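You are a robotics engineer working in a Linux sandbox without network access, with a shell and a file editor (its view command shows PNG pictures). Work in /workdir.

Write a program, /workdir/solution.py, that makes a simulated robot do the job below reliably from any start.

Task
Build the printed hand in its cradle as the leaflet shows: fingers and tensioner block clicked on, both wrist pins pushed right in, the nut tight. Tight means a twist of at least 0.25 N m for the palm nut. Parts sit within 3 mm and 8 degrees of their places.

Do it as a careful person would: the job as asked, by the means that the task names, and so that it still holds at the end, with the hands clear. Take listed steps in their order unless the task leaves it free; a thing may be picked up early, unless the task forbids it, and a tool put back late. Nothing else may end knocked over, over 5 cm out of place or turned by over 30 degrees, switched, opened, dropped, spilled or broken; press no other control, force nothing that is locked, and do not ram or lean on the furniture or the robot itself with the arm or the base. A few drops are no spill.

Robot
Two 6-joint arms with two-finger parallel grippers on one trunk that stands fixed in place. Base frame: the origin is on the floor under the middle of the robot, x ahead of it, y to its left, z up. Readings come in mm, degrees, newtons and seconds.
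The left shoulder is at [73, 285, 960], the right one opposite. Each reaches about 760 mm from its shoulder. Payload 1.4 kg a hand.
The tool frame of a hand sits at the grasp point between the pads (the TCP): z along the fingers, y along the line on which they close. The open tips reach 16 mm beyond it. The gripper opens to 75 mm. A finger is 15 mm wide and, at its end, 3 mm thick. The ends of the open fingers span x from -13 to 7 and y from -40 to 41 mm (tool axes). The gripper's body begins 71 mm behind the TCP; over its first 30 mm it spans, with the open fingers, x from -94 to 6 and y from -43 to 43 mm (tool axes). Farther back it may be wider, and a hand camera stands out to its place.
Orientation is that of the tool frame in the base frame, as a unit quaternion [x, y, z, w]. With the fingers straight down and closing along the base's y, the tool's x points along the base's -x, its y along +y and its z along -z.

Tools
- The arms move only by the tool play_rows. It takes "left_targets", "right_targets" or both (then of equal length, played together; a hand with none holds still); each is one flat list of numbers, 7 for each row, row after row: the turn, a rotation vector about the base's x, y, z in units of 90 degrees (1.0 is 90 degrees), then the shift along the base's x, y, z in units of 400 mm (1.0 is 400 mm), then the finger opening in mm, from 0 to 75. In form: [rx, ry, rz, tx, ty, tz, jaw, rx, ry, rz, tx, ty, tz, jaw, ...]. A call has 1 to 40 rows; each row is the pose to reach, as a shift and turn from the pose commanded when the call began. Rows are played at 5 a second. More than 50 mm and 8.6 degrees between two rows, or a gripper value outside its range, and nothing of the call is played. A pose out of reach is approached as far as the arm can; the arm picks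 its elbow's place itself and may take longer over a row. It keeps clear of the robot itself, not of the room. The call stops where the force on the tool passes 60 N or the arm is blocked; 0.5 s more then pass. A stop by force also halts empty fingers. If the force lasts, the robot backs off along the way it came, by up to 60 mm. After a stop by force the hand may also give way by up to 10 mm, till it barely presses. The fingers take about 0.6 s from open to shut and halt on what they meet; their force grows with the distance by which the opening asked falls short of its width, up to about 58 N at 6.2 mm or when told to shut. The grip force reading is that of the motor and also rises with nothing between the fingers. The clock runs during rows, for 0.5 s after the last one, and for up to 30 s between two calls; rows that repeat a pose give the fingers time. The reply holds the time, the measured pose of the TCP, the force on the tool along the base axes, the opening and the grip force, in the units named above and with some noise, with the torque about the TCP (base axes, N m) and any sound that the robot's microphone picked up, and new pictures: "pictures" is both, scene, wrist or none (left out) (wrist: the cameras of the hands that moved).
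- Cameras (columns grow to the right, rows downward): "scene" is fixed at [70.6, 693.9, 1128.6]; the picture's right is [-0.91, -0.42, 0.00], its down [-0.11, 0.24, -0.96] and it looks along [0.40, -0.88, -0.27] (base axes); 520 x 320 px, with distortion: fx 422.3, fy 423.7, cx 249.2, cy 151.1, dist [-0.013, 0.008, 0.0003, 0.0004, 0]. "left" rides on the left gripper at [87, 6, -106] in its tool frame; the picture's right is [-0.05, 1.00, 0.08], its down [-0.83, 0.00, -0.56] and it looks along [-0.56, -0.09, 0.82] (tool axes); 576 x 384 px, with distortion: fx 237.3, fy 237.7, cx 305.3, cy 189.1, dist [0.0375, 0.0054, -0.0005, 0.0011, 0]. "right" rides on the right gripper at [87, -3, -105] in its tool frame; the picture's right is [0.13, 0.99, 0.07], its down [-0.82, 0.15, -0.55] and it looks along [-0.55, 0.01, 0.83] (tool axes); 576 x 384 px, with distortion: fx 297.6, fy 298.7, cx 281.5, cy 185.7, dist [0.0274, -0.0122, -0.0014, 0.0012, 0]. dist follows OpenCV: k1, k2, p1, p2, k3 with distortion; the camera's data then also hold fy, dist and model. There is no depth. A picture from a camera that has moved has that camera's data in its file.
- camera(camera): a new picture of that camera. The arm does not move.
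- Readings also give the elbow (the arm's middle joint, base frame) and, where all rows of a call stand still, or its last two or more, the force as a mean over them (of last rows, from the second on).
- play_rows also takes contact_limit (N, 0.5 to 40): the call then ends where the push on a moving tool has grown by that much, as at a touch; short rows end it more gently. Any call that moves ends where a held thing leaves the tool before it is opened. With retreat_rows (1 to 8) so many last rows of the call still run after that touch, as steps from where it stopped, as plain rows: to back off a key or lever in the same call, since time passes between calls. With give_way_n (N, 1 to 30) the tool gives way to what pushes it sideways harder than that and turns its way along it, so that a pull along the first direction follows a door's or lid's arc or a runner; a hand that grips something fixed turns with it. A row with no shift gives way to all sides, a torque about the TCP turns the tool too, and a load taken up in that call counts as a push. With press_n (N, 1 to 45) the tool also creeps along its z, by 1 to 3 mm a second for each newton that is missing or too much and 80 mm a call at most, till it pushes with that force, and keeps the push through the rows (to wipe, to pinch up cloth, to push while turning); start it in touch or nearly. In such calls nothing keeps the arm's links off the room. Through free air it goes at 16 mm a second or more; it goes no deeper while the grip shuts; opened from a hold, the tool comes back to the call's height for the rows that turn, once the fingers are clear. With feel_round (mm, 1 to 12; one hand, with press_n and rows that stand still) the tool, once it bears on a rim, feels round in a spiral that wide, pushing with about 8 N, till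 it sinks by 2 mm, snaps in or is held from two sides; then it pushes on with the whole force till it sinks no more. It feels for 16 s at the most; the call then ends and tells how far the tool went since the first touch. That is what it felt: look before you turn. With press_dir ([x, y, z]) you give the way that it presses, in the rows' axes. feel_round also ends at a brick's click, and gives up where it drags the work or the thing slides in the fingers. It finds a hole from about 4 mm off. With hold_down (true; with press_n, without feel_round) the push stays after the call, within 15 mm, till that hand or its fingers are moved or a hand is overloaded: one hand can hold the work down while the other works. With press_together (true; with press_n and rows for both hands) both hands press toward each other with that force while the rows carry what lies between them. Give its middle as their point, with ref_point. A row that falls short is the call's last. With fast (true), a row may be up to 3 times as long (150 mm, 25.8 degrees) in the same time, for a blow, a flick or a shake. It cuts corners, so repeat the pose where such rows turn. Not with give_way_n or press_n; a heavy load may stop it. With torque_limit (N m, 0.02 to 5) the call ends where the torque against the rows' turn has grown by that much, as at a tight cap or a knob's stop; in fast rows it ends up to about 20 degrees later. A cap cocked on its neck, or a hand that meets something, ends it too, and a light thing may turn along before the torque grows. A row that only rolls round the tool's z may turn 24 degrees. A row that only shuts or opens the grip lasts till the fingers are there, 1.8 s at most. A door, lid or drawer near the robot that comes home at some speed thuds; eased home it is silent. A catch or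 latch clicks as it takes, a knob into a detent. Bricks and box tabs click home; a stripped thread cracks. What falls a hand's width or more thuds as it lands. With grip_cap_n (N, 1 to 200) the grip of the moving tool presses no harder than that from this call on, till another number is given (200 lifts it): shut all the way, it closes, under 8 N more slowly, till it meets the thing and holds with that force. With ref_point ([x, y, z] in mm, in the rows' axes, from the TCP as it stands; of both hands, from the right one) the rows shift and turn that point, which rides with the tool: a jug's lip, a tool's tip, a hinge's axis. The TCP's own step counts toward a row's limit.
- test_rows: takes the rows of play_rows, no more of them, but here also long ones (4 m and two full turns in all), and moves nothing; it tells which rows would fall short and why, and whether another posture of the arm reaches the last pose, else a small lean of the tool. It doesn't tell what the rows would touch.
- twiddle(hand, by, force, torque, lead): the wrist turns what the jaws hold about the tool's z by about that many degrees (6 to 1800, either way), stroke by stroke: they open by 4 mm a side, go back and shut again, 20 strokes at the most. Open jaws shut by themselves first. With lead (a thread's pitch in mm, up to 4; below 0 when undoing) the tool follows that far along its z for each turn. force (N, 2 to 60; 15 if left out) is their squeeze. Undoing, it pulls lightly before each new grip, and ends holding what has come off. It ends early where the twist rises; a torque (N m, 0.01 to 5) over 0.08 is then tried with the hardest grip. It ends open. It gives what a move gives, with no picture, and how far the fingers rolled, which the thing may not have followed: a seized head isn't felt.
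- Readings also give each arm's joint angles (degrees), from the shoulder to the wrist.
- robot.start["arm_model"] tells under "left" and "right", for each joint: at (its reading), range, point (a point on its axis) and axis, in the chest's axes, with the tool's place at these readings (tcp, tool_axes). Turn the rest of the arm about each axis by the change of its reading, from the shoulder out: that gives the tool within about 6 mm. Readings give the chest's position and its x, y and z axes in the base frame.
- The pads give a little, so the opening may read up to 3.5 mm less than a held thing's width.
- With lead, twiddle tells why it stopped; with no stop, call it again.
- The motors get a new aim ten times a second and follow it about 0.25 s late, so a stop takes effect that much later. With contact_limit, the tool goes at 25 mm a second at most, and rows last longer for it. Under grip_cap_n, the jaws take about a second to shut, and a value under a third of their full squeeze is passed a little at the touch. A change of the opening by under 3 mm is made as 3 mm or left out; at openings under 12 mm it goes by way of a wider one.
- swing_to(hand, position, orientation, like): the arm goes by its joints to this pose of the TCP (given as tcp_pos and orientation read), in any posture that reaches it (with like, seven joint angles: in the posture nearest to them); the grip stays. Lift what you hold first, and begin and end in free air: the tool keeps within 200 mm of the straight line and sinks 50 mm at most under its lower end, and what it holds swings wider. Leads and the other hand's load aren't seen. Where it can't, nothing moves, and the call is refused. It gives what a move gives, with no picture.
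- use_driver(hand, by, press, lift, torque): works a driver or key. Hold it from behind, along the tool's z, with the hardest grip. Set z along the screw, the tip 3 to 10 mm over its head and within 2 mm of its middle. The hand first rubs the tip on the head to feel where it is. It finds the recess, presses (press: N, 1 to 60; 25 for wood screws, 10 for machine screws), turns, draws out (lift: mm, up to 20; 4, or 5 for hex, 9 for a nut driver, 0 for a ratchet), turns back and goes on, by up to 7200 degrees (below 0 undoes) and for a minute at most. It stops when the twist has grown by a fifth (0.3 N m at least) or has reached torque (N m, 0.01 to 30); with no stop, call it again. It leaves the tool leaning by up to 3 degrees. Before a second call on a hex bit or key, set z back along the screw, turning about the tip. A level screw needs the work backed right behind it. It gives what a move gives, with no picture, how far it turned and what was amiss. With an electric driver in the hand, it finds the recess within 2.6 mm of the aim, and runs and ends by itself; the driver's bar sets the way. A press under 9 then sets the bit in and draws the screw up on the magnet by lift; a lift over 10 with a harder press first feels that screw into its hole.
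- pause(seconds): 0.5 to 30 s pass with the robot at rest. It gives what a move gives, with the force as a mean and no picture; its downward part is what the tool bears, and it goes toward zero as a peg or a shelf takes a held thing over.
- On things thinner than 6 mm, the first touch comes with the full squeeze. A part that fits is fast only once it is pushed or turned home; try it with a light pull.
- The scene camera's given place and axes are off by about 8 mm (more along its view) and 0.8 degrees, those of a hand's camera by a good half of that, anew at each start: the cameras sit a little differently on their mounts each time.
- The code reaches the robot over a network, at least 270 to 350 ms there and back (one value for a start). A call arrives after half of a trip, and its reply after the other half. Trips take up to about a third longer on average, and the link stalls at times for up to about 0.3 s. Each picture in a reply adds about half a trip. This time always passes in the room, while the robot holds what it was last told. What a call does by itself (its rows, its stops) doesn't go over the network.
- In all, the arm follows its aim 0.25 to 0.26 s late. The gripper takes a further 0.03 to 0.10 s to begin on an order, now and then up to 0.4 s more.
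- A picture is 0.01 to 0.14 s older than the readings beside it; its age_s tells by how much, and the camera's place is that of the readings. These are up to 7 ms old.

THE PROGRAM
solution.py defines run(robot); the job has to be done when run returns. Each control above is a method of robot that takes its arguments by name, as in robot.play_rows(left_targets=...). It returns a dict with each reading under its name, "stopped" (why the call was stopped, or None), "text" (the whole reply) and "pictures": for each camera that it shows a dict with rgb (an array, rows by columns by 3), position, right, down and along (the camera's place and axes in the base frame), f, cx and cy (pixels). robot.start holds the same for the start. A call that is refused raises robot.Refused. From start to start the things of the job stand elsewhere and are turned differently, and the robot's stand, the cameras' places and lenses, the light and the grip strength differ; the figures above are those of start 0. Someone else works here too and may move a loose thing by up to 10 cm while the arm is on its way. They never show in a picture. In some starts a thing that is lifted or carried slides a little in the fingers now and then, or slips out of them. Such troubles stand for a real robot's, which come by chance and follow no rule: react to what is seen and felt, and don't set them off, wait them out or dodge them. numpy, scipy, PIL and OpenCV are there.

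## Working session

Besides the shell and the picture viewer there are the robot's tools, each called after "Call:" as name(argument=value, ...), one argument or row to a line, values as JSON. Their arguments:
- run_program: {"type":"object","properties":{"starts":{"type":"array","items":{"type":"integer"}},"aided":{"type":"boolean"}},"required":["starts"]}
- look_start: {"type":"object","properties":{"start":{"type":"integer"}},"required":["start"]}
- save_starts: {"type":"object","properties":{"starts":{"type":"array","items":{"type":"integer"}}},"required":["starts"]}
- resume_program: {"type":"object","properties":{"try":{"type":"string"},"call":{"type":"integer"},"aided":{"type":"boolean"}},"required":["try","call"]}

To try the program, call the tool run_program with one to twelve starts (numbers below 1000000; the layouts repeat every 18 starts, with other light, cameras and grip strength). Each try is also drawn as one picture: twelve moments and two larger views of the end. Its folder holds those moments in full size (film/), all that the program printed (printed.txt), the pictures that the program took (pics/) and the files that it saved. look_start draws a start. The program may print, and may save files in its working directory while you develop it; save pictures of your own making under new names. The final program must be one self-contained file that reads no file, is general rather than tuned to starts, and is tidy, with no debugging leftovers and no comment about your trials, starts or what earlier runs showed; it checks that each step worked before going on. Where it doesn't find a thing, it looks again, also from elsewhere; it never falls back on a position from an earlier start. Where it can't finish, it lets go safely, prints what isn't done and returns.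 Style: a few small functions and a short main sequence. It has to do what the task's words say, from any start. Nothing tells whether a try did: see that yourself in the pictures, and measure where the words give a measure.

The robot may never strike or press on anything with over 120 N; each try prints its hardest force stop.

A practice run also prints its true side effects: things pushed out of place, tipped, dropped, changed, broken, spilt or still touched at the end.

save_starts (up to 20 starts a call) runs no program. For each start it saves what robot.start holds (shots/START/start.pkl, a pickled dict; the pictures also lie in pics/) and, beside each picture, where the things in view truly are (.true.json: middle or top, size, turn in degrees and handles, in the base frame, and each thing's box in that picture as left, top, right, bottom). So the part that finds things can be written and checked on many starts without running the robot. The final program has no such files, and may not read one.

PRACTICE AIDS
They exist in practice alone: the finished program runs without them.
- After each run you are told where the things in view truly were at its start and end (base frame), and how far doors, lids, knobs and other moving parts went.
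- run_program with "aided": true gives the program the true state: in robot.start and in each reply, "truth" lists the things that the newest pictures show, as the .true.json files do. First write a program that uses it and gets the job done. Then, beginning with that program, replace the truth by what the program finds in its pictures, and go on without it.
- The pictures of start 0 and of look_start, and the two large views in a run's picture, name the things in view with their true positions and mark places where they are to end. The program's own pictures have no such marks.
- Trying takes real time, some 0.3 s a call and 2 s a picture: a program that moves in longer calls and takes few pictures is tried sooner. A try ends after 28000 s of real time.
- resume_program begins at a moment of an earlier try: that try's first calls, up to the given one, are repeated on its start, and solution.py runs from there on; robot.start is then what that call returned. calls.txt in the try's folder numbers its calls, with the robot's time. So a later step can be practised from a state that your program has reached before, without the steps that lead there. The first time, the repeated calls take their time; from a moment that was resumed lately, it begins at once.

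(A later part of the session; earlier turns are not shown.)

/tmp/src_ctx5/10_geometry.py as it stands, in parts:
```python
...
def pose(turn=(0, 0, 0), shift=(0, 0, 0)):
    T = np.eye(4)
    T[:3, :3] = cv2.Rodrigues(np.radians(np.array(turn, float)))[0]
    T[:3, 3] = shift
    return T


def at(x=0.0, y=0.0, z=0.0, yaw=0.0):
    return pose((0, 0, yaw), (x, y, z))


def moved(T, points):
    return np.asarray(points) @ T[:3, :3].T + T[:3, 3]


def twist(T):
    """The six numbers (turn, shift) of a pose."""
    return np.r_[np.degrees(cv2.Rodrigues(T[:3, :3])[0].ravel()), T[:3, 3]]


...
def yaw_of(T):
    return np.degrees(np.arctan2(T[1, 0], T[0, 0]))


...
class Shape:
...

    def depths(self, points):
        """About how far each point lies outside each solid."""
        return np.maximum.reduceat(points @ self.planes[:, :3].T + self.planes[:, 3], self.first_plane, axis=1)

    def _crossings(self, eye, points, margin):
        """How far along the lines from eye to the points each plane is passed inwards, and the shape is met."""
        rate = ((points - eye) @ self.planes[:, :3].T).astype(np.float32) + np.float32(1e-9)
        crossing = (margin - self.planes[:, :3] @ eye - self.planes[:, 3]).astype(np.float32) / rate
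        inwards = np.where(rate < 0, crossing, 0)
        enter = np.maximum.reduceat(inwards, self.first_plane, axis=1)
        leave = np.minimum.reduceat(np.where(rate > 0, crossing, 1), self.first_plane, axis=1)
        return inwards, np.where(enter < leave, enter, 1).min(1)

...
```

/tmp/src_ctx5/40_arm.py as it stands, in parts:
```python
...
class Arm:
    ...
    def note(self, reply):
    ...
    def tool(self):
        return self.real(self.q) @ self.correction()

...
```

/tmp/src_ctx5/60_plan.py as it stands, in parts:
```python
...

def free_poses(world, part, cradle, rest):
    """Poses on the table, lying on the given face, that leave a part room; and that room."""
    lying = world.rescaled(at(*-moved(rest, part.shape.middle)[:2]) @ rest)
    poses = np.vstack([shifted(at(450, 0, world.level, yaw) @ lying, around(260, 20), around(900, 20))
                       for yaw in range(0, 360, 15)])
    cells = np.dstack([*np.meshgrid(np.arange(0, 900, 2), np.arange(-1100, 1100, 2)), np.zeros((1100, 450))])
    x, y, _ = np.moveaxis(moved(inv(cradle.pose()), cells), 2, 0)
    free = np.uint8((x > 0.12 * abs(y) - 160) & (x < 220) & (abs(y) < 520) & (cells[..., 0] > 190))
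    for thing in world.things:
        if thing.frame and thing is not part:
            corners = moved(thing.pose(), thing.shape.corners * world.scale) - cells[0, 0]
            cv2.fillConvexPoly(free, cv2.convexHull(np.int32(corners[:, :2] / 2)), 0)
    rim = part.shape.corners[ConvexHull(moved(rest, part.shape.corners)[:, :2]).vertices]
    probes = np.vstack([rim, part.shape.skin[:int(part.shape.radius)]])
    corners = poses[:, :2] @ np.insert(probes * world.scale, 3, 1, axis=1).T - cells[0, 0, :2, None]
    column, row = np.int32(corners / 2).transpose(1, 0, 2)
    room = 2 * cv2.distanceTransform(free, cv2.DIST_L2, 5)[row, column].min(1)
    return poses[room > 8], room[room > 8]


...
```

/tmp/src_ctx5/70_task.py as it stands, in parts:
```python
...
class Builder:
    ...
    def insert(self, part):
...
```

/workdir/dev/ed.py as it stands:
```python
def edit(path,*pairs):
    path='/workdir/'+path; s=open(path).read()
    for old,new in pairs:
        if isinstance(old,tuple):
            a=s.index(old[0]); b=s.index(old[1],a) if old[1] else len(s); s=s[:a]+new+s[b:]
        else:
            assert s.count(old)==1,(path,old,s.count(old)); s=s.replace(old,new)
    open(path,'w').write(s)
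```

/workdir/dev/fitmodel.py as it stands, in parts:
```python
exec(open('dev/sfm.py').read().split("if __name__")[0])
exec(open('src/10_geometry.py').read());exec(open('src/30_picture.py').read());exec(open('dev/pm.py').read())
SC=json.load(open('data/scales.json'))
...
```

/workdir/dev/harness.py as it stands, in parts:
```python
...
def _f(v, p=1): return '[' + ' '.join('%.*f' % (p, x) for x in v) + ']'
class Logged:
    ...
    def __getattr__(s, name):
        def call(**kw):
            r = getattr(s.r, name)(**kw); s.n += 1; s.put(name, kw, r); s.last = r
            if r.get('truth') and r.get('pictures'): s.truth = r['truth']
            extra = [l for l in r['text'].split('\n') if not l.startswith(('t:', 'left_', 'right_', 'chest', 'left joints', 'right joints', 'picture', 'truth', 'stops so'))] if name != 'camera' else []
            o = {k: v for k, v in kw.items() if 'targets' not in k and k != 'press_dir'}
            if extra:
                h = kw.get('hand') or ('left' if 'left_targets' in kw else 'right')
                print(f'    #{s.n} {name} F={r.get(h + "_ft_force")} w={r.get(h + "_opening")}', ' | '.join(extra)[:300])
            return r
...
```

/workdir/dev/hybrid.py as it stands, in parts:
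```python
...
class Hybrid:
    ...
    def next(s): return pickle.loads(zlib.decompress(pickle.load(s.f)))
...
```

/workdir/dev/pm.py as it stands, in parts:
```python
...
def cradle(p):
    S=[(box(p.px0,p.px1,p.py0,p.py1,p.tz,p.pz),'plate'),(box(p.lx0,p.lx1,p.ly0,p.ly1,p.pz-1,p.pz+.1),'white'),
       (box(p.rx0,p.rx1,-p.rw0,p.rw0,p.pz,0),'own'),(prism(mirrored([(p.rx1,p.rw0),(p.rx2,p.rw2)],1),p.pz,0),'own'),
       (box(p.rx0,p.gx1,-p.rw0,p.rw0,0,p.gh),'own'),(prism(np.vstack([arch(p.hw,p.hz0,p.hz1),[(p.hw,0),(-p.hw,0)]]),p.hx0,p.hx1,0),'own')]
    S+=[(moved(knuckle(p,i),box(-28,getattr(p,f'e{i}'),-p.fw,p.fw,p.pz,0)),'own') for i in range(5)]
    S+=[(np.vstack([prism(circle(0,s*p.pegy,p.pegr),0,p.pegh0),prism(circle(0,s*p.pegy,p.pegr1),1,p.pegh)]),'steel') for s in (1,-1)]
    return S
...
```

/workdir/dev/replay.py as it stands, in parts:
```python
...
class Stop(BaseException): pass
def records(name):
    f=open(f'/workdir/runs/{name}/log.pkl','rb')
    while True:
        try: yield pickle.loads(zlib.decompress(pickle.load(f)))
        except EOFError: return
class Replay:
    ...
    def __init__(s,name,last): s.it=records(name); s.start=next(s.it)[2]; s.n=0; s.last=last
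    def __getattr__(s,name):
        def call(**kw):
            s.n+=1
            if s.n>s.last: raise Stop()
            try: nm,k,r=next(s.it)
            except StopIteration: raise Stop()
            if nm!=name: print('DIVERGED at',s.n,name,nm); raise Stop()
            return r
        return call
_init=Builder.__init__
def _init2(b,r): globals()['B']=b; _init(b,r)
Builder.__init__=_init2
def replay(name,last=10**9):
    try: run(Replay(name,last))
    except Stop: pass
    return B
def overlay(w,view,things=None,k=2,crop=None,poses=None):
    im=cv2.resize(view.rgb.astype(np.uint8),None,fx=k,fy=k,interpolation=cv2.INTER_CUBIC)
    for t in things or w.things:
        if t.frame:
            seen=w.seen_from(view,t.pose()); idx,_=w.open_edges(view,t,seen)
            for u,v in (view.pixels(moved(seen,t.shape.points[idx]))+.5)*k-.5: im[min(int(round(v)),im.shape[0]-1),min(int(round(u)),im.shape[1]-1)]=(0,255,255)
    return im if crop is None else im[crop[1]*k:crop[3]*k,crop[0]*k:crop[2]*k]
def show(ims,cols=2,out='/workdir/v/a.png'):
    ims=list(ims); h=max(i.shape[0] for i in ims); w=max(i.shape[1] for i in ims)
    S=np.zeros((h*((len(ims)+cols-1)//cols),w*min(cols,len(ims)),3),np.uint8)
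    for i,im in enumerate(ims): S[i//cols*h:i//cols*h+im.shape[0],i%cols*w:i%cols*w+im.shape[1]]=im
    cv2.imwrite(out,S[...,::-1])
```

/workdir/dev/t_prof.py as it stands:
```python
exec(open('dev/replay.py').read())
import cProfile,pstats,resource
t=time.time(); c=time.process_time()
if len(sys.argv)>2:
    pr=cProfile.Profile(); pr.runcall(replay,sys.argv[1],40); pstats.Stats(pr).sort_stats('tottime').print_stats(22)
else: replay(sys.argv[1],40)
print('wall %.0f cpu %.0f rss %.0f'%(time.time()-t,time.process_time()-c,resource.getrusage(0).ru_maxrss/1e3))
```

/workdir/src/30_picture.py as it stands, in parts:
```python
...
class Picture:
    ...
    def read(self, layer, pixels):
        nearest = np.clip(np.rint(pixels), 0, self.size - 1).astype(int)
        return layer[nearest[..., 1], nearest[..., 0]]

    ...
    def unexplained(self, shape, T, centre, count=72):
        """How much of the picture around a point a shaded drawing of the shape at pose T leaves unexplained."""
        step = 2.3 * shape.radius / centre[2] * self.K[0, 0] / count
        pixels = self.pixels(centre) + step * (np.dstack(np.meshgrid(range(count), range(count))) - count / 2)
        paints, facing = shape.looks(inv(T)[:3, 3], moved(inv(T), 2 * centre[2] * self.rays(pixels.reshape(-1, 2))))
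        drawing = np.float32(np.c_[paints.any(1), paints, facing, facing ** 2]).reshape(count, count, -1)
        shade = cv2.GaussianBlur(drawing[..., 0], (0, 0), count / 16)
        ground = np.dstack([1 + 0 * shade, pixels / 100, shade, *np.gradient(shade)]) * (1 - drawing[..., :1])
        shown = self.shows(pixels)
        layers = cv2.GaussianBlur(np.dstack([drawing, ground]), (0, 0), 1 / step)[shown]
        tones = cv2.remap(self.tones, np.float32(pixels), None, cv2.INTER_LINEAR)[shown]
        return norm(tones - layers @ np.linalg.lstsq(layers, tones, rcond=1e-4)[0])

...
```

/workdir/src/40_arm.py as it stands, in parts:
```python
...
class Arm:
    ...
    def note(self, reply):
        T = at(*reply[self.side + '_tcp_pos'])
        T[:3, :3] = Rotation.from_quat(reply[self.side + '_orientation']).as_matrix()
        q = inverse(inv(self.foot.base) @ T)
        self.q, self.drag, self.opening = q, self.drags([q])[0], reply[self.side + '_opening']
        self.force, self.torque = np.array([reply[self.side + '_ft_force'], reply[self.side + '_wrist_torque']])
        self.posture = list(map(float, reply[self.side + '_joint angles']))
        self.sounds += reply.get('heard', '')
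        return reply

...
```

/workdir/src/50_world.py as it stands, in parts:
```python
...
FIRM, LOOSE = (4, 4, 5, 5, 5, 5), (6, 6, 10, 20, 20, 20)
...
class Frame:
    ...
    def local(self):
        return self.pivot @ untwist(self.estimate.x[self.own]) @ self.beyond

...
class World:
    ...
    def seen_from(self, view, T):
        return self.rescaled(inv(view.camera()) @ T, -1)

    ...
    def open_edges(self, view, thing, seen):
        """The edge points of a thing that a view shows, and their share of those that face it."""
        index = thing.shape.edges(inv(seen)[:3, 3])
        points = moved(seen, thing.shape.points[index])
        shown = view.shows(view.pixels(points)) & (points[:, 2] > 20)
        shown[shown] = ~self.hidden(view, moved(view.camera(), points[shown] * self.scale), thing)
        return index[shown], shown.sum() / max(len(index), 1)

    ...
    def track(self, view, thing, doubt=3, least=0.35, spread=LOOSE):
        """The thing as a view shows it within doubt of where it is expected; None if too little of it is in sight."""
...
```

```bash
cd /workdir && python3 - <<'E'
exec(open('dev/ed.py').read())
edit('src/10_geometry.py',
('''    def depths(self, points):
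        """About how far each point lies outside each solid."""
        return np.maximum.reduceat(points @ self.planes[:, :3].T + self.planes[:, 3], self.first_plane, axis=1)
''','''    def _along_normals(self, vectors):
        return (np.float32(vectors)[:, None] @ self.planes[:, :3].T.astype(np.float32, 'C'))[:, 0]

    def depths(self, points):
        """About how far each point lies outside each solid."""
        return np.maximum.reduceat(self._along_normals(points) + np.float32(self.planes[:, 3]), self.first_plane, axis=1)
'''),
("((points - eye) @ self.planes[:, :3].T).astype(np.float32) + np.float32(1e-9)","self._along_normals(points - eye) + np.float32(1e-9)"))
edit('src/30_picture.py',
("np.linalg.lstsq(layers, tones, rcond=1e-4)[0])","np.linalg.lstsq(layers.T @ layers, layers.T @ tones, rcond=1e-8)[0])"),
("        return norm(tones - layers @ np.linalg.lstsq(layers.T @ layers, layers.T @ tones, rcond=1e-8)[0])",
"        return np.sum((tones - layers @ np.linalg.lstsq(layers.T @ layers, layers.T @ tones, rcond=1e-8)[0]) ** 2)"))
edit('src/60_plan.py',
('''    corners = poses[:, :2] @ np.insert(probes * world.scale, 3, 1, axis=1).T - cells[0, 0, :2, None]
    column, row = np.int32(corners / 2).transpose(1, 0, 2)
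    room = 2 * cv2.distanceTransform(free, cv2.DIST_L2, 5)[row, column].min(1)
''','''    distances, room = 2 * cv2.distanceTransform(free, cv2.DIST_L2, 5), np.inf
    for probe in np.insert(probes * world.scale, 3, 1, axis=1):
        column, row = np.int32((poses[:, :2] @ probe - (0, -1100)) / 2).T
        room = np.minimum(room, distances[row, column])
'''),
('''    cells = np.dstack([*np.meshgrid(np.arange(0, 900, 2), np.arange(-1100, 1100, 2)), np.zeros((1100, 450))])
    x, y, _ = np.moveaxis(moved(inv(cradle.pose()), cells), 2, 0)
    free = np.uint8((x > 0.12 * abs(y) - 160) & (x < 220) & (abs(y) < 520) & (cells[..., 0] > 190))
''','''    free = np.zeros((1100, 450), np.uint8)
    cv2.fillConvexPoly(free, cells(moved(cradle.pose(), [(220, 520, 0), (-98, 520, 0), (-160, 0, 0), (-98, -520, 0), (220, -520, 0)])), 1)
    free[:, :95] = 0
'''),
('''            corners = moved(thing.pose(), thing.shape.corners * world.scale) - cells[0, 0]
            cv2.fillConvexPoly(free, cv2.convexHull(np.int32(corners[:, :2] / 2)), 0)
''','''            cv2.fillConvexPoly(free, cv2.convexHull(cells(moved(thing.pose(), thing.shape.corners * world.scale))), 0)
'''),
("np.int32((poses[:, :2] @ probe - (0, -1100)) / 2).T","cells(poses @ probe).T"),
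('''def free_poses(''','''def cells(points):
    """Columns and rows in a map of the table."""
    return np.int32((points[:, :2] + (0, 1100)) / 2)


def free_poses('''))
E
dev/build.sh dev; python3 dev/t_prof.py 019_start18 | cut -c1-200;for i in 1 2 3 4; do python3 dev/t_prof.py 019_start18 | tail -1 & done; wait
```

```text
STOCK scale 0.980 level 744.3 [462 -269 763 7 0] [685 -209 745 2 0] 0.53 0.39 0.46 0.41 0.35 0.39 0.44 0.49 0.42 0.37 0.31 0.51 0.73 0.57 0.64 0.46 0.44 0.51
#38 t=39 PLAN palm at [279 -87 744 14 0] right cost 4 w 14 lean 0  
wall 38 cpu 38 rss 315
wall 92 cpu 46 rss 313
wall 93 cpu 47 rss 323
wall 93 cpu 46 rss 315
wall 94 cpu 47 rss 320
```

```bash
cd /workdir && python3 - <<'E'
exec(open('dev/replay.py').read())
last=None;n=0
for i,(nm,k,r) in enumerate(records('019_start18')):
    if 'left_tcp_pos' not in r: continue
    act='left' if 'left_targets' in k or k.get('hand')=='left' else 'right'
    idle='left' if act=='right' else 'right'
    if last is not None and norm(np.subtract(r[idle+'_tcp_pos'],last[idle+'_tcp_pos']))>1.5: print(i,nm,idle,r[idle+'_tcp_pos'],np.subtract(r[idle+'_tcp_pos'],last[idle+'_tcp_pos']).round(1),r['stopped'])
    if r.get('stopped'): print('   stop',i,act,r['stopped'][:60],r[idle+'_tcp_pos'])
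    last=r
E
```

```text
   stop 123 right stopped in row 4 (right hand): the arm was blocked (hand on  [169.4, 592.4, 940.9]
   stop 1251 right stopped in row 4 (right hand): the held thing left the tool; [168.0, 590.3, 943.6]
   stop 1265 right stopped in row 6 (right hand): the held thing left the tool; [168.2, 590.2, 943.6]
   stop 1282 right stopped in row 6 (right hand): the held thing left the tool; [168.2, 590.3, 943.6]
   stop 1297 right stopped in row 3 (right hand): the held thing left the tool; [168.3, 590.2, 943.6]
   stop 1309 right stopped in row 6 (right hand): the held thing left the tool; [168.3, 590.2, 943.6]
   stop 1323 right stopped in row 6 (right hand): the held thing left the tool; [168.3, 590.2, 943.6]
   stop 1335 right stopped in row 6 (right hand): the held thing left the tool; [168.3, 590.2, 943.6]
   stop 1480 right stopped in row 6 (right hand): the held thing left the tool; [168.4, 590.1, 943.6]
```

```bash
cd /workdir && python3 - <<'E'
exec(open('dev/ed.py').read())
edit('dev/replay.py',
(("    def __getattr__","_init=Builder"),'''    nxt=None; prev=None
    def peek(s):
        if s.nxt is None:
            try: s.nxt=next(s.it)
            except StopIteration: raise Stop()
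        return s.nxt
    def take(s):
        out=s.peek(); s.nxt=None; s.n+=1; LOG.n=s.n-1
        if s.n>s.last: raise Stop()
        if out[0]!='camera': s.prev=out[2]
        return out[2]
    def __getattr__(s,name):
        def call(**kw):
            if name=='camera':
                while s.peek()[0]!='camera': B.arm.note(s.take())
                return s.take()
            nm,k,r=s.peek()
            if 'grip_cap_n' in kw:
                while nm=='play_rows' and 'grip_cap_n' not in k: B.arm.note(s.take()); nm,k,r=s.peek()
            if nm==name and ('grip_cap_n' in k)==('grip_cap_n' in kw): return s.take()
            LOG.n=s.n-1
            return {**(s.prev or s.start),'stopped':None}
        return call
'''))
E
grep -nE "PLAN|FAST|NOT DONE" runs/019_start18/log.txt | sed -n '20,50p' | cut -c1-150; grep -n -A14 "PLAN purple tip" runs/019_start18/log.txt | head -30 | cut -c1-170
```

```text
151:#442 t=151 PLAN orange tip at [470 -722 744 -63 0] right cost 7 w 16 lean 30  
163:#487 t=156 PLAN orange tip at [511 -500 744 -0 0] right cost 3 w 16 lean 18  
175:  #523 FAST orange tip True t=None real=1742
176:#523 t=161 PLAN red tip at [504 107 744 155 2] left cost 0 w 16 lean 12  relay [421 65 744 60 0]
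182:#543 t=163 PLAN red tip at [421 65 744 60 0] right cost 3 w 16 lean 18  
195:  #588 FAST red tip True t=None real=1847
196:#588 t=169 PLAN purple tip at [623 -176 743 -104 1] right cost 19 w 40 lean 18  relay [357 -103 744 15 0]
200:#607 t=171 PLAN purple tip at [639 -189 744 -103 1] right cost 14 w 16 lean 18 (12, 0, 0) relay [379 -89 744 135 0]
203:#610 t=173 PLAN purple tip at [623 -176 744 -101 0] right cost 17 w 40 lean 18  relay [357 -103 744 15 0]
226:NOT DONE purple tip
227:#922 t=197 PLAN tendon bar at [382 -660 744 105 1] right cost 3 w 48 lean 19  
237:  #966 FAST tendon bar True t=None real=2370
238:#966 t=203 PLAN cover at [440 -19 743 -7 0] right cost 5 w 52 lean 12  
248:  #996 FAST cover True t=None real=2425
249:#996 t=209 PLAN nut at [596 -626 744 -111 1] right cost 13 w 24 lean 36  relay [510 -520 743 -165 0]
255:#1017 t=212 PLAN nut at [510 -520 743 -165 0] right cost 2 w 24 lean -1  
532:  #1537 FAST nut True t=None real=4154
533:#1537 t=242 PLAN cuff at [615 170 744 -64 0] left cost 10 w 14 lean 36  relay [442 18 744 15 0]
536:#1553 t=243 PLAN cuff at [615 167 743 -63 1] left cost 10 w 14 lean 36  relay [442 18 743 15 0]
540:#1580 t=246 PLAN cuff at [616 169 743 -63 1] left cost 10 w 14 lean 36  relay [442 18 743 15 0]
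544:#1603 t=250 PLAN cuff at [620 165 743 -62 2] left cost 9 w 14 lean 36  relay [442 18 743 15 0]
548:#1618 t=253 PLAN cuff at [620 166 742 -63 3] left cost 10 w 14 lean 36  relay [442 18 743 15 0]
551:NOT DONE cuff
196:#588 t=169 PLAN purple tip at [623 -176 743 -104 1] right cost 19 w 40 lean 18  relay [357 -103 744 15 0]
197-  #590 confirm True e=0.44 c=0.42 lat 9.2 ray 3.7 rot 1.6 | true [-10.7 5.7 -1.4] 121 0
198-  #597 confirm True e=0.39 c=0.22 lat 7.8 ray 1.3 rot 0.7 | true [-17.7 12.5 -1.4] 121 0
199-purple tip: the hand was held up
200:#607 t=171 PLAN purple tip at [639 -189 744 -103 1] right cost 14 w 16 lean 18 (12, 0, 0) relay [379 -89 744 135 0]
201-  #610 find purple tip 1v 0.22 [623 -176 744 -101 0] | true [-2.2 -0.7 -1.5] 121 0
202-  #610 confirm False e=0.49 c=0.28 lat 0.3 ray -0.4 rot 2.2 | true [-2.2 -0.7 -1.5] 121 0
203:#610 t=173 PLAN purple tip at [623 -176 744 -101 0] right cost 17 w 40 lean 18  relay [357 -103 744 15 0]
204-  #613 confirm True e=0.46 c=0.44 lat 10.1 ray 2.6 rot 1.9 | true [-11.6 6.5 -1.5] 121 0
205-  #617 find purple tip 1v 0.19 NOT FOUND 
206-  #635 find purple tip 8v 0.19 NOT FOUND 
207-  #654 find purple tip 9v 0.19 NOT FOUND 
208-  #672 find purple tip 8v 0.19 NOT FOUND 
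209-  #691 find purple tip 9v 0.19 NOT FOUND 
210-purple tip: it was not found
211-  #711 find purple tip 8v 0.19 NOT FOUND 
212-  #730 find purple tip 9v 0.19 NOT FOUND 
213-  #749 find purple tip 8v 0.19 NOT FOUND 
214-  #768 find purple tip 9v 0.19 NOT FOUND 
215-purple tip: it was not found
216-  #788 find purple tip 8v 0.19 NOT FOUND 
217-  #807 find purple tip 9v 0.19 NOT FOUND 
```

```bash
cd /workdir && cat > /tmp/t1.py <<'E'
exec(open('dev/replay.py').read())
import io
ims=[]
_c=Builder.confirm
def c2(b,p):
    if p.name=='purple tip':
        _l=b.look
        def l2(skip=None):
            v=_l(skip); ims.append(overlay(b.world,v,[p],2)[:500,250:900]); 
            print('share',b.world.open_edges(v,p,b.world.seen_from(v,p.pose()))[1],file=sys.stderr)
            for d in (0,2,4,7):
                s=b.world.track(v,p,d,0.1,FIRM); print(LOG.n,d,p.news,file=sys.stderr)
            return v
        b.look=l2
        try: return _c(b,p)
        finally: del b.look
    return _c(b,p)
Builder.confirm=c2
with contextlib.redirect_stdout(io.StringIO()) as o: replay('019_start18',618)
print(o.getvalue()[-900:]); show(ims,3)
E
time python3 /tmp/t1.py
```

```text
^^^
  File "solution.py", line 1382, in recover
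    return self.set_down(part, plan_rest(world, arm, part, self.cradle))
                               ~~~~~~~~~^^^^^^^^^^^^^^^^^^^^^^^^^^^^^^^
  File "solution.py", line 1162, in plan_rest
    poses, room = free_poses(world, part, cradle, max(part.rests, key=lambda rest: rest[2, :3] @ part.pose()[2, :3]))
                                                  ~~~^^^^^^^^^^^^^^^^^^^^^^^^^^^^^^^^^^^^^^^^^^^^^^^^^^^^^^^^^^^^^^^
  File "solution.py", line 1162, in <lambda>
    poses, room = free_poses(world, part, cradle, max(part.rests, key=lambda rest: rest[2, :3] @ part.pose()[2, :3]))
                                                                                                 ~~~~~~~~~^^
  File "solution.py", line 758, in pose
    return self.frame.pose()
           ^^^^^^^^^^^^^^^
AttributeError: 'NoneType' object has no attribute 'pose'
Traceback (most recent call last):
  File "/tmp/t1.py", line 20, in <module>
    print(o.getvalue()[-900:]); show(ims,3)
                                ~~~~^^^^^^^
  File "<string>", line 52, in show
ValueError: max() iterable argument is empty

real	0m51.809s
user	0m52.040s
sys	0m0.304s
```

View /workdir/v/a.png

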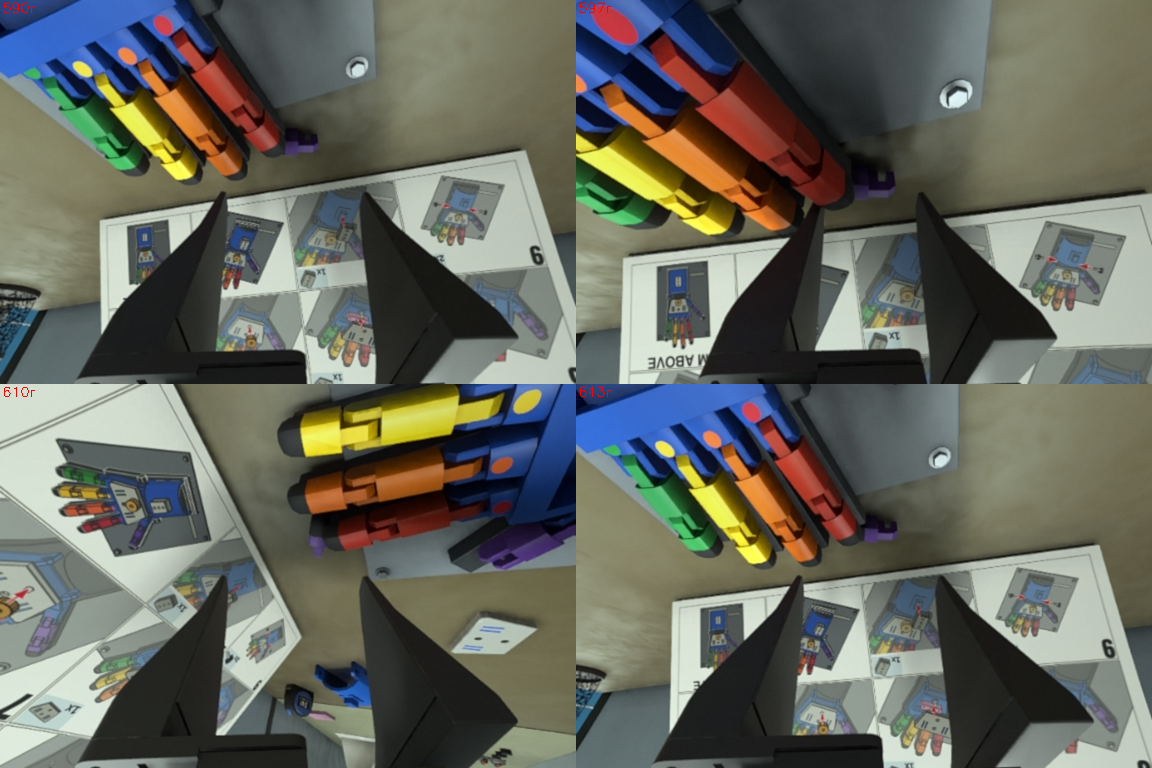

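```bash
cd /workdir && cat > /tmp/t2.py <<'E'
exec(open('dev/replay.py').read())
replay('019_start18',618)
E
python3 /tmp/t2.py > /tmp/o.txt; grep -E "PLAN|Error|: " /tmp/o.txt | head -14 | cut -c1-140; grep PLAN runs/019_start18/log.txt | head -12 | cut -c1-140
```

```text
#38 t=40 PLAN palm at [279 -87 744 14 0] right cost 4 w 14 lean 0  
#65 t=42 PLAN green link at [617 -126 745 95 0] right cost 7 w 52 lean 30  relay [379 -56 745 120 0]
#91 t=43 PLAN green link at [379 -56 745 120 0] right cost 2 w 16 lean 12  
    #123 play_rows F=[-7.5, -0.7, 4.7] w=15.8 stopped in row 4 (right hand): the arm was blocked (hand on something outside); the commanded 
    #143 play_rows F=[-1.0, -0.9, 26.3] w=71.0 heard: snap
#145 t=44 PLAN yellow link at [323 -427 744 -138 0] right cost 2 w 16 lean 12  
    #192 play_rows F=[1.1, 0.1, 24.6] w=15.7 heard: snap
#197 t=47 PLAN orange link at [440 -117 744 -173 0] right cost 0 w 16 lean 12  relay [387 -97 744 135 0]
orange link: the hand was held up
orange link: the hand was held up
orange link: the hand was held up
orange link: the hand was held up
orange link: the hand was held up
#248 t=51 PLAN red link at [535 -484 744 76 1] right cost 2 w 16 lean 11  
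#38 t=124 PLAN palm at [279 -87 744 14 0] right cost 4 w 14 lean 0  
#65 t=126 PLAN green link at [617 -126 745 95 0] right cost 7 w 52 lean 30  relay [379 -56 745 120 0]
#91 t=127 PLAN green link at [379 -56 745 120 0] right cost 2 w 16 lean 12  
#145 t=129 PLAN yellow link at [323 -427 744 -138 0] right cost 2 w 16 lean 12  
#197 t=132 PLAN orange link at [440 -117 744 -173 0] right cost 0 w 16 lean 12  relay [382 -81 744 120 0]
#217 t=134 PLAN orange link at [382 -81 744 120 0] right cost 2 w 16 lean 12  
#256 t=136 PLAN red link at [535 -484 744 76 1] right cost 2 w 16 lean 11  
#294 t=139 PLAN purple link at [342 102 744 -167 0] right cost 0 w 16 lean 12  relay [358 92 744 -45 0]
#318 t=140 PLAN purple link at [358 92 744 -45 0] right cost 2 w 16 lean 11  
#356 t=144 PLAN green tip at [556 1 744 51 0] right cost 7 w 16 lean 30  
#393 t=147 PLAN yellow tip at [287 -314 744 -106 0] right cost 4 w 16 lean 17  
#442 t=151 PLAN orange tip at [470 -722 744 -63 0] right cost 7 w 16 lean 30  
```

```bash
cd /workdir && python3 - <<'E'
exec(open('dev/ed.py').read())
edit('dev/replay.py',
("def replay(name,last=10**9):\n",'''_plan0=plan
def replay(name,last=10**9):
    import re
    R={int(m[0]):list(map(float,m[1].split())) for m in re.findall(r'#(\\d+) t=\\d+ PLAN.*relay \\[(.*)\\]',open(f'/workdir/runs/{name}/log.txt').read())}
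    def plan2(*a):
        g,relay=_plan0(*a); r=R.get(LOG.n)
        if relay is not None and r and norm(relay[:2,3]-r[:2])>3: relay=at(*r[:2],0,r[3]-yaw_of(relay))@at(*-relay[:2,3])@relay
        return g,relay
    globals()['plan']=plan2
'''))
E
time python3 /tmp/t1.py
```

```text
=None real=77
#588 t=78 PLAN purple tip at [623 -176 743 -104 1] right cost 19 w 40 lean 18  relay [357 -103 744 15 0]
  #590 confirm True e=0.49 c=0.43 lat 6.4 ray 4.8 rot 1.0 | true [-8.3 3.6 -1.4] 121 0
  #597 confirm True e=0.40 c=0.19 lat 10.3 ray 2.3 rot 1.1 | true [-17.5 12.6 -1.4] 121 0
purple tip: the hand was held up
#607 t=80 PLAN purple tip at [639 -189 743 -103 1] right cost 15 w 16 lean 18 (12, 0, 0) relay [379 -89 744 135 0]
  #610 find purple tip 1v 0.22 [623 -175 744 -101 0] | true [-2.2 -0.7 -1.4] 121 0
  #610 confirm False e=0.50 c=0.29 lat 0.3 ray -0.2 rot 2.3 | true [-2.2 -0.7 -1.4] 121 0
#610 t=81 PLAN purple tip at [623 -175 744 -101 0] right cost 20 w 40 lean 18  relay [357 -103 744 15 0]
  #613 confirm True e=0.46 c=0.44 lat 10.1 ray 2.5 rot 2.0 | true [-11.6 6.5 -1.5] 121 0
  #617 confirm True e=0.39 c=0.21 lat 7.7 ray 1.5 rot 1.0 | true [-18.7 13.1 -1.5] 121 0
share 0.6795366795366795
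590 0 e=0.19 c=0.32 lat 1.8 ray 2.6 rot 1.8
590 2 e=0.15 c=0.29 lat 2.0 ray 2.9 rot 2.3
590 4 e=0.51 c=0.43 lat 6.4 ray 4.8 rot 1.0
590 7 e=0.49 c=0.43 lat 6.4 ray 4.8 rot 1.0
share 0.5115384615384615
597 0 e=-0.02 c=0.34 lat 0.8 ray 0.1 rot 1.7
597 2 e=0.09 c=0.49 lat 3.3 ray -0.1 rot 0.9
597 4 e=0.07 c=0.48 lat 3.2 ray -0.4 rot 0.8
597 7 e=0.40 c=0.19 lat 10.3 ray 2.3 rot 1.1
share 0.7448559670781894
610 0 e=0.27 c=0.00 lat 2.5 ray -0.3 rot 5.1
610 2 e=0.28 c=0.00 lat 2.5 ray -0.1 rot 5.0
610 4 e=0.28 c=0.00 lat 2.5 ray -0.1 rot 5.0
610 7 e=0.28 c=0.00 lat 2.5 ray -0.1 rot 5.0
share 0.694980694980695
613 0 e=-0.04 c=0.18 lat 0.8 ray -1.1 rot 1.5
613 2 e=0.01 c=0.17 lat 0.8 ray 0.3 rot 1.0
613 4 e=0.14 c=0.47 lat 5.5 ray -0.0 rot 1.9
613 7 e=0.46 c=0.44 lat 10.1 ray 2.5 rot 2.0
share 0.5440613026819924
617 0 e=0.06 c=0.49 lat 0.8 ray -0.8 rot 1.9
617 2 e=0.10 c=0.40 lat 2.7 ray -1.7 rot 2.9
617 4 e=0.40 c=0.20 lat 7.7 ray 1.8 rot 0.9
617 7 e=0.39 c=0.21 lat 7.7 ray 1.5 rot 1.0

real	1m21.964s
user	1m22.259s
sys	0m0.336s
```

View /workdir/v/a.png

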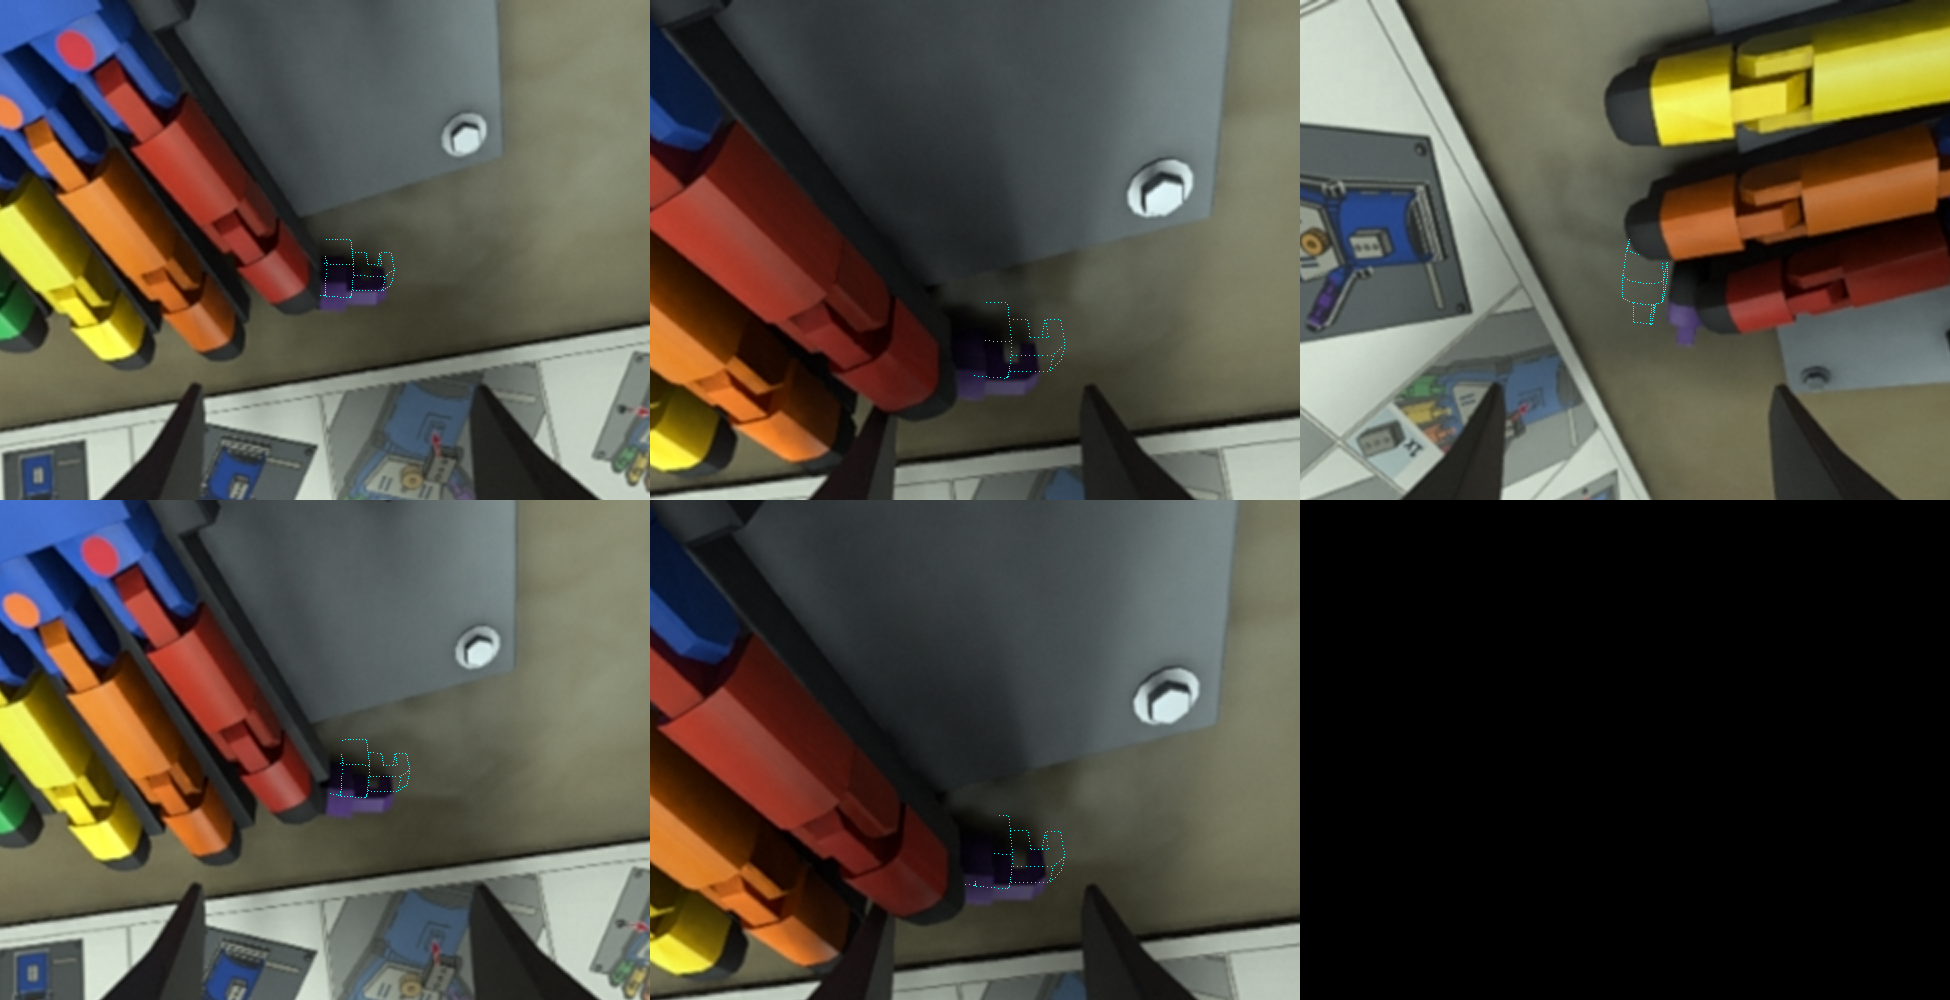

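```bash
cd /workdir && cat > /tmp/t1.py <<'E'
exec(open('dev/replay.py').read())
import io
ims=[]
_l=Builder.look
def l2(b,skip=None):
    v=_l(b,skip); w=b.world
    news=[(t.name,t.news) for t in w.things if t.frame and t is not skip and getattr(t,'news','unseen')!='unseen']
    if LOG.n>560:
        print(LOG.n,_f(b.arm.q,0),_f(twist(v.tool.local())),file=sys.stderr)
        if LOG.n in(588,590,597):
            for n in news: print('    ',*n,file=sys.stderr)
    if LOG.n in (590,597): ims.append(overlay(w,v,None,2)[:600,:900])
    return v
Builder.look=l2
with contextlib.redirect_stdout(io.StringIO()) as o: replay('019_start18',600)
show(ims,2)
E
time python3 /tmp/t1.py
```

```text
567 [12 55 49 53 0 -9] [0.1 0.1 0.1 0.4 -0.8 1.0]
581 [12 57 50 50 1 -9] [-0.1 -0.0 0.1 -1.0 -0.8 -0.4]
588 [12 53 44 60 0 -10] [0.1 0.1 -0.0 0.3 0.8 0.8]
     cradle e=0.74 c=0.00 lat 1.4 ray 0.4 rot 0.8
     palm e=0.65 c=0.85 lat 1.1 ray -2.8 rot 2.0
     green link e=0.52 c=0.68 lat 2.1 ray -3.4 rot 1.2
     yellow link e=0.60 c=0.65 lat 2.4 ray 0.9 rot 3.6
     orange link e=0.60 c=0.73 lat 2.1 ray 1.1 rot 2.6
     red link e=0.64 c=0.56 lat 1.9 ray -1.1 rot 2.1
     green tip e=0.60 c=0.72 lat 2.6 ray -2.7 rot 0.6
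     yellow tip e=0.66 c=0.35 lat 2.9 ray 1.1 rot 1.8
     orange tip e=0.59 c=0.69 lat 2.5 ray -1.9 rot 1.5
     red tip e=0.69 c=0.70 lat 2.2 ray -2.7 rot 1.2
     purple tip e=0.48 c=0.41 lat 1.5 ray 0.7 rot 1.5
     cuff e=0.64 c=0.95 lat 1.6 ray 0.1 rot 0.5
590 [13 65 22 73 10 22] [-0.1 0.1 0.1 1.7 1.3 1.2]
     cradle e=0.26 c=0.00 lat 3.1 ray -1.1 rot 0.8
     palm e=0.06 c=0.81 lat 2.1 ray -0.4 rot 0.7
     green link e=0.28 c=0.62 lat 3.9 ray -1.3 rot 2.6
     yellow link e=0.26 c=0.59 lat 5.1 ray 0.2 rot 3.0
     orange link e=0.26 c=0.66 lat 4.7 ray -0.4 rot 1.2
     red link e=0.22 c=0.35 lat 2.6 ray -0.1 rot 1.0
     green tip e=0.10 c=0.62 lat 3.2 ray -2.0 rot 3.3
     yellow tip e=0.20 c=0.48 lat 3.8 ray 0.7 rot 1.6
     orange tip e=0.36 c=0.68 lat 5.1 ray -4.7 rot 2.5
     red tip e=0.19 c=0.58 lat 2.0 ray 1.5 rot 1.3
597 [13 76 13 70 10 20] [0.0 0.0 0.0 0.0 0.0 0.0]
     orange link e=0.16 c=0.43 lat 2.5 ray -1.7 rot 1.2
     red link e=0.19 c=0.21 lat 3.0 ray -1.1 rot 1.2
     green tip e=0.18 c=0.23 lat 3.8 ray -1.6 rot 1.2
     yellow tip e=0.13 c=0.21 lat 2.2 ray -2.2 rot 2.2
     orange tip e=0.16 c=0.25 lat 3.6 ray -0.4 rot 3.7
     red tip e=0.14 c=0.52 lat 4.1 ray 1.0 rot 3.2

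real	1m24.777s
user	1m24.586s
sys	0m0.746s
```

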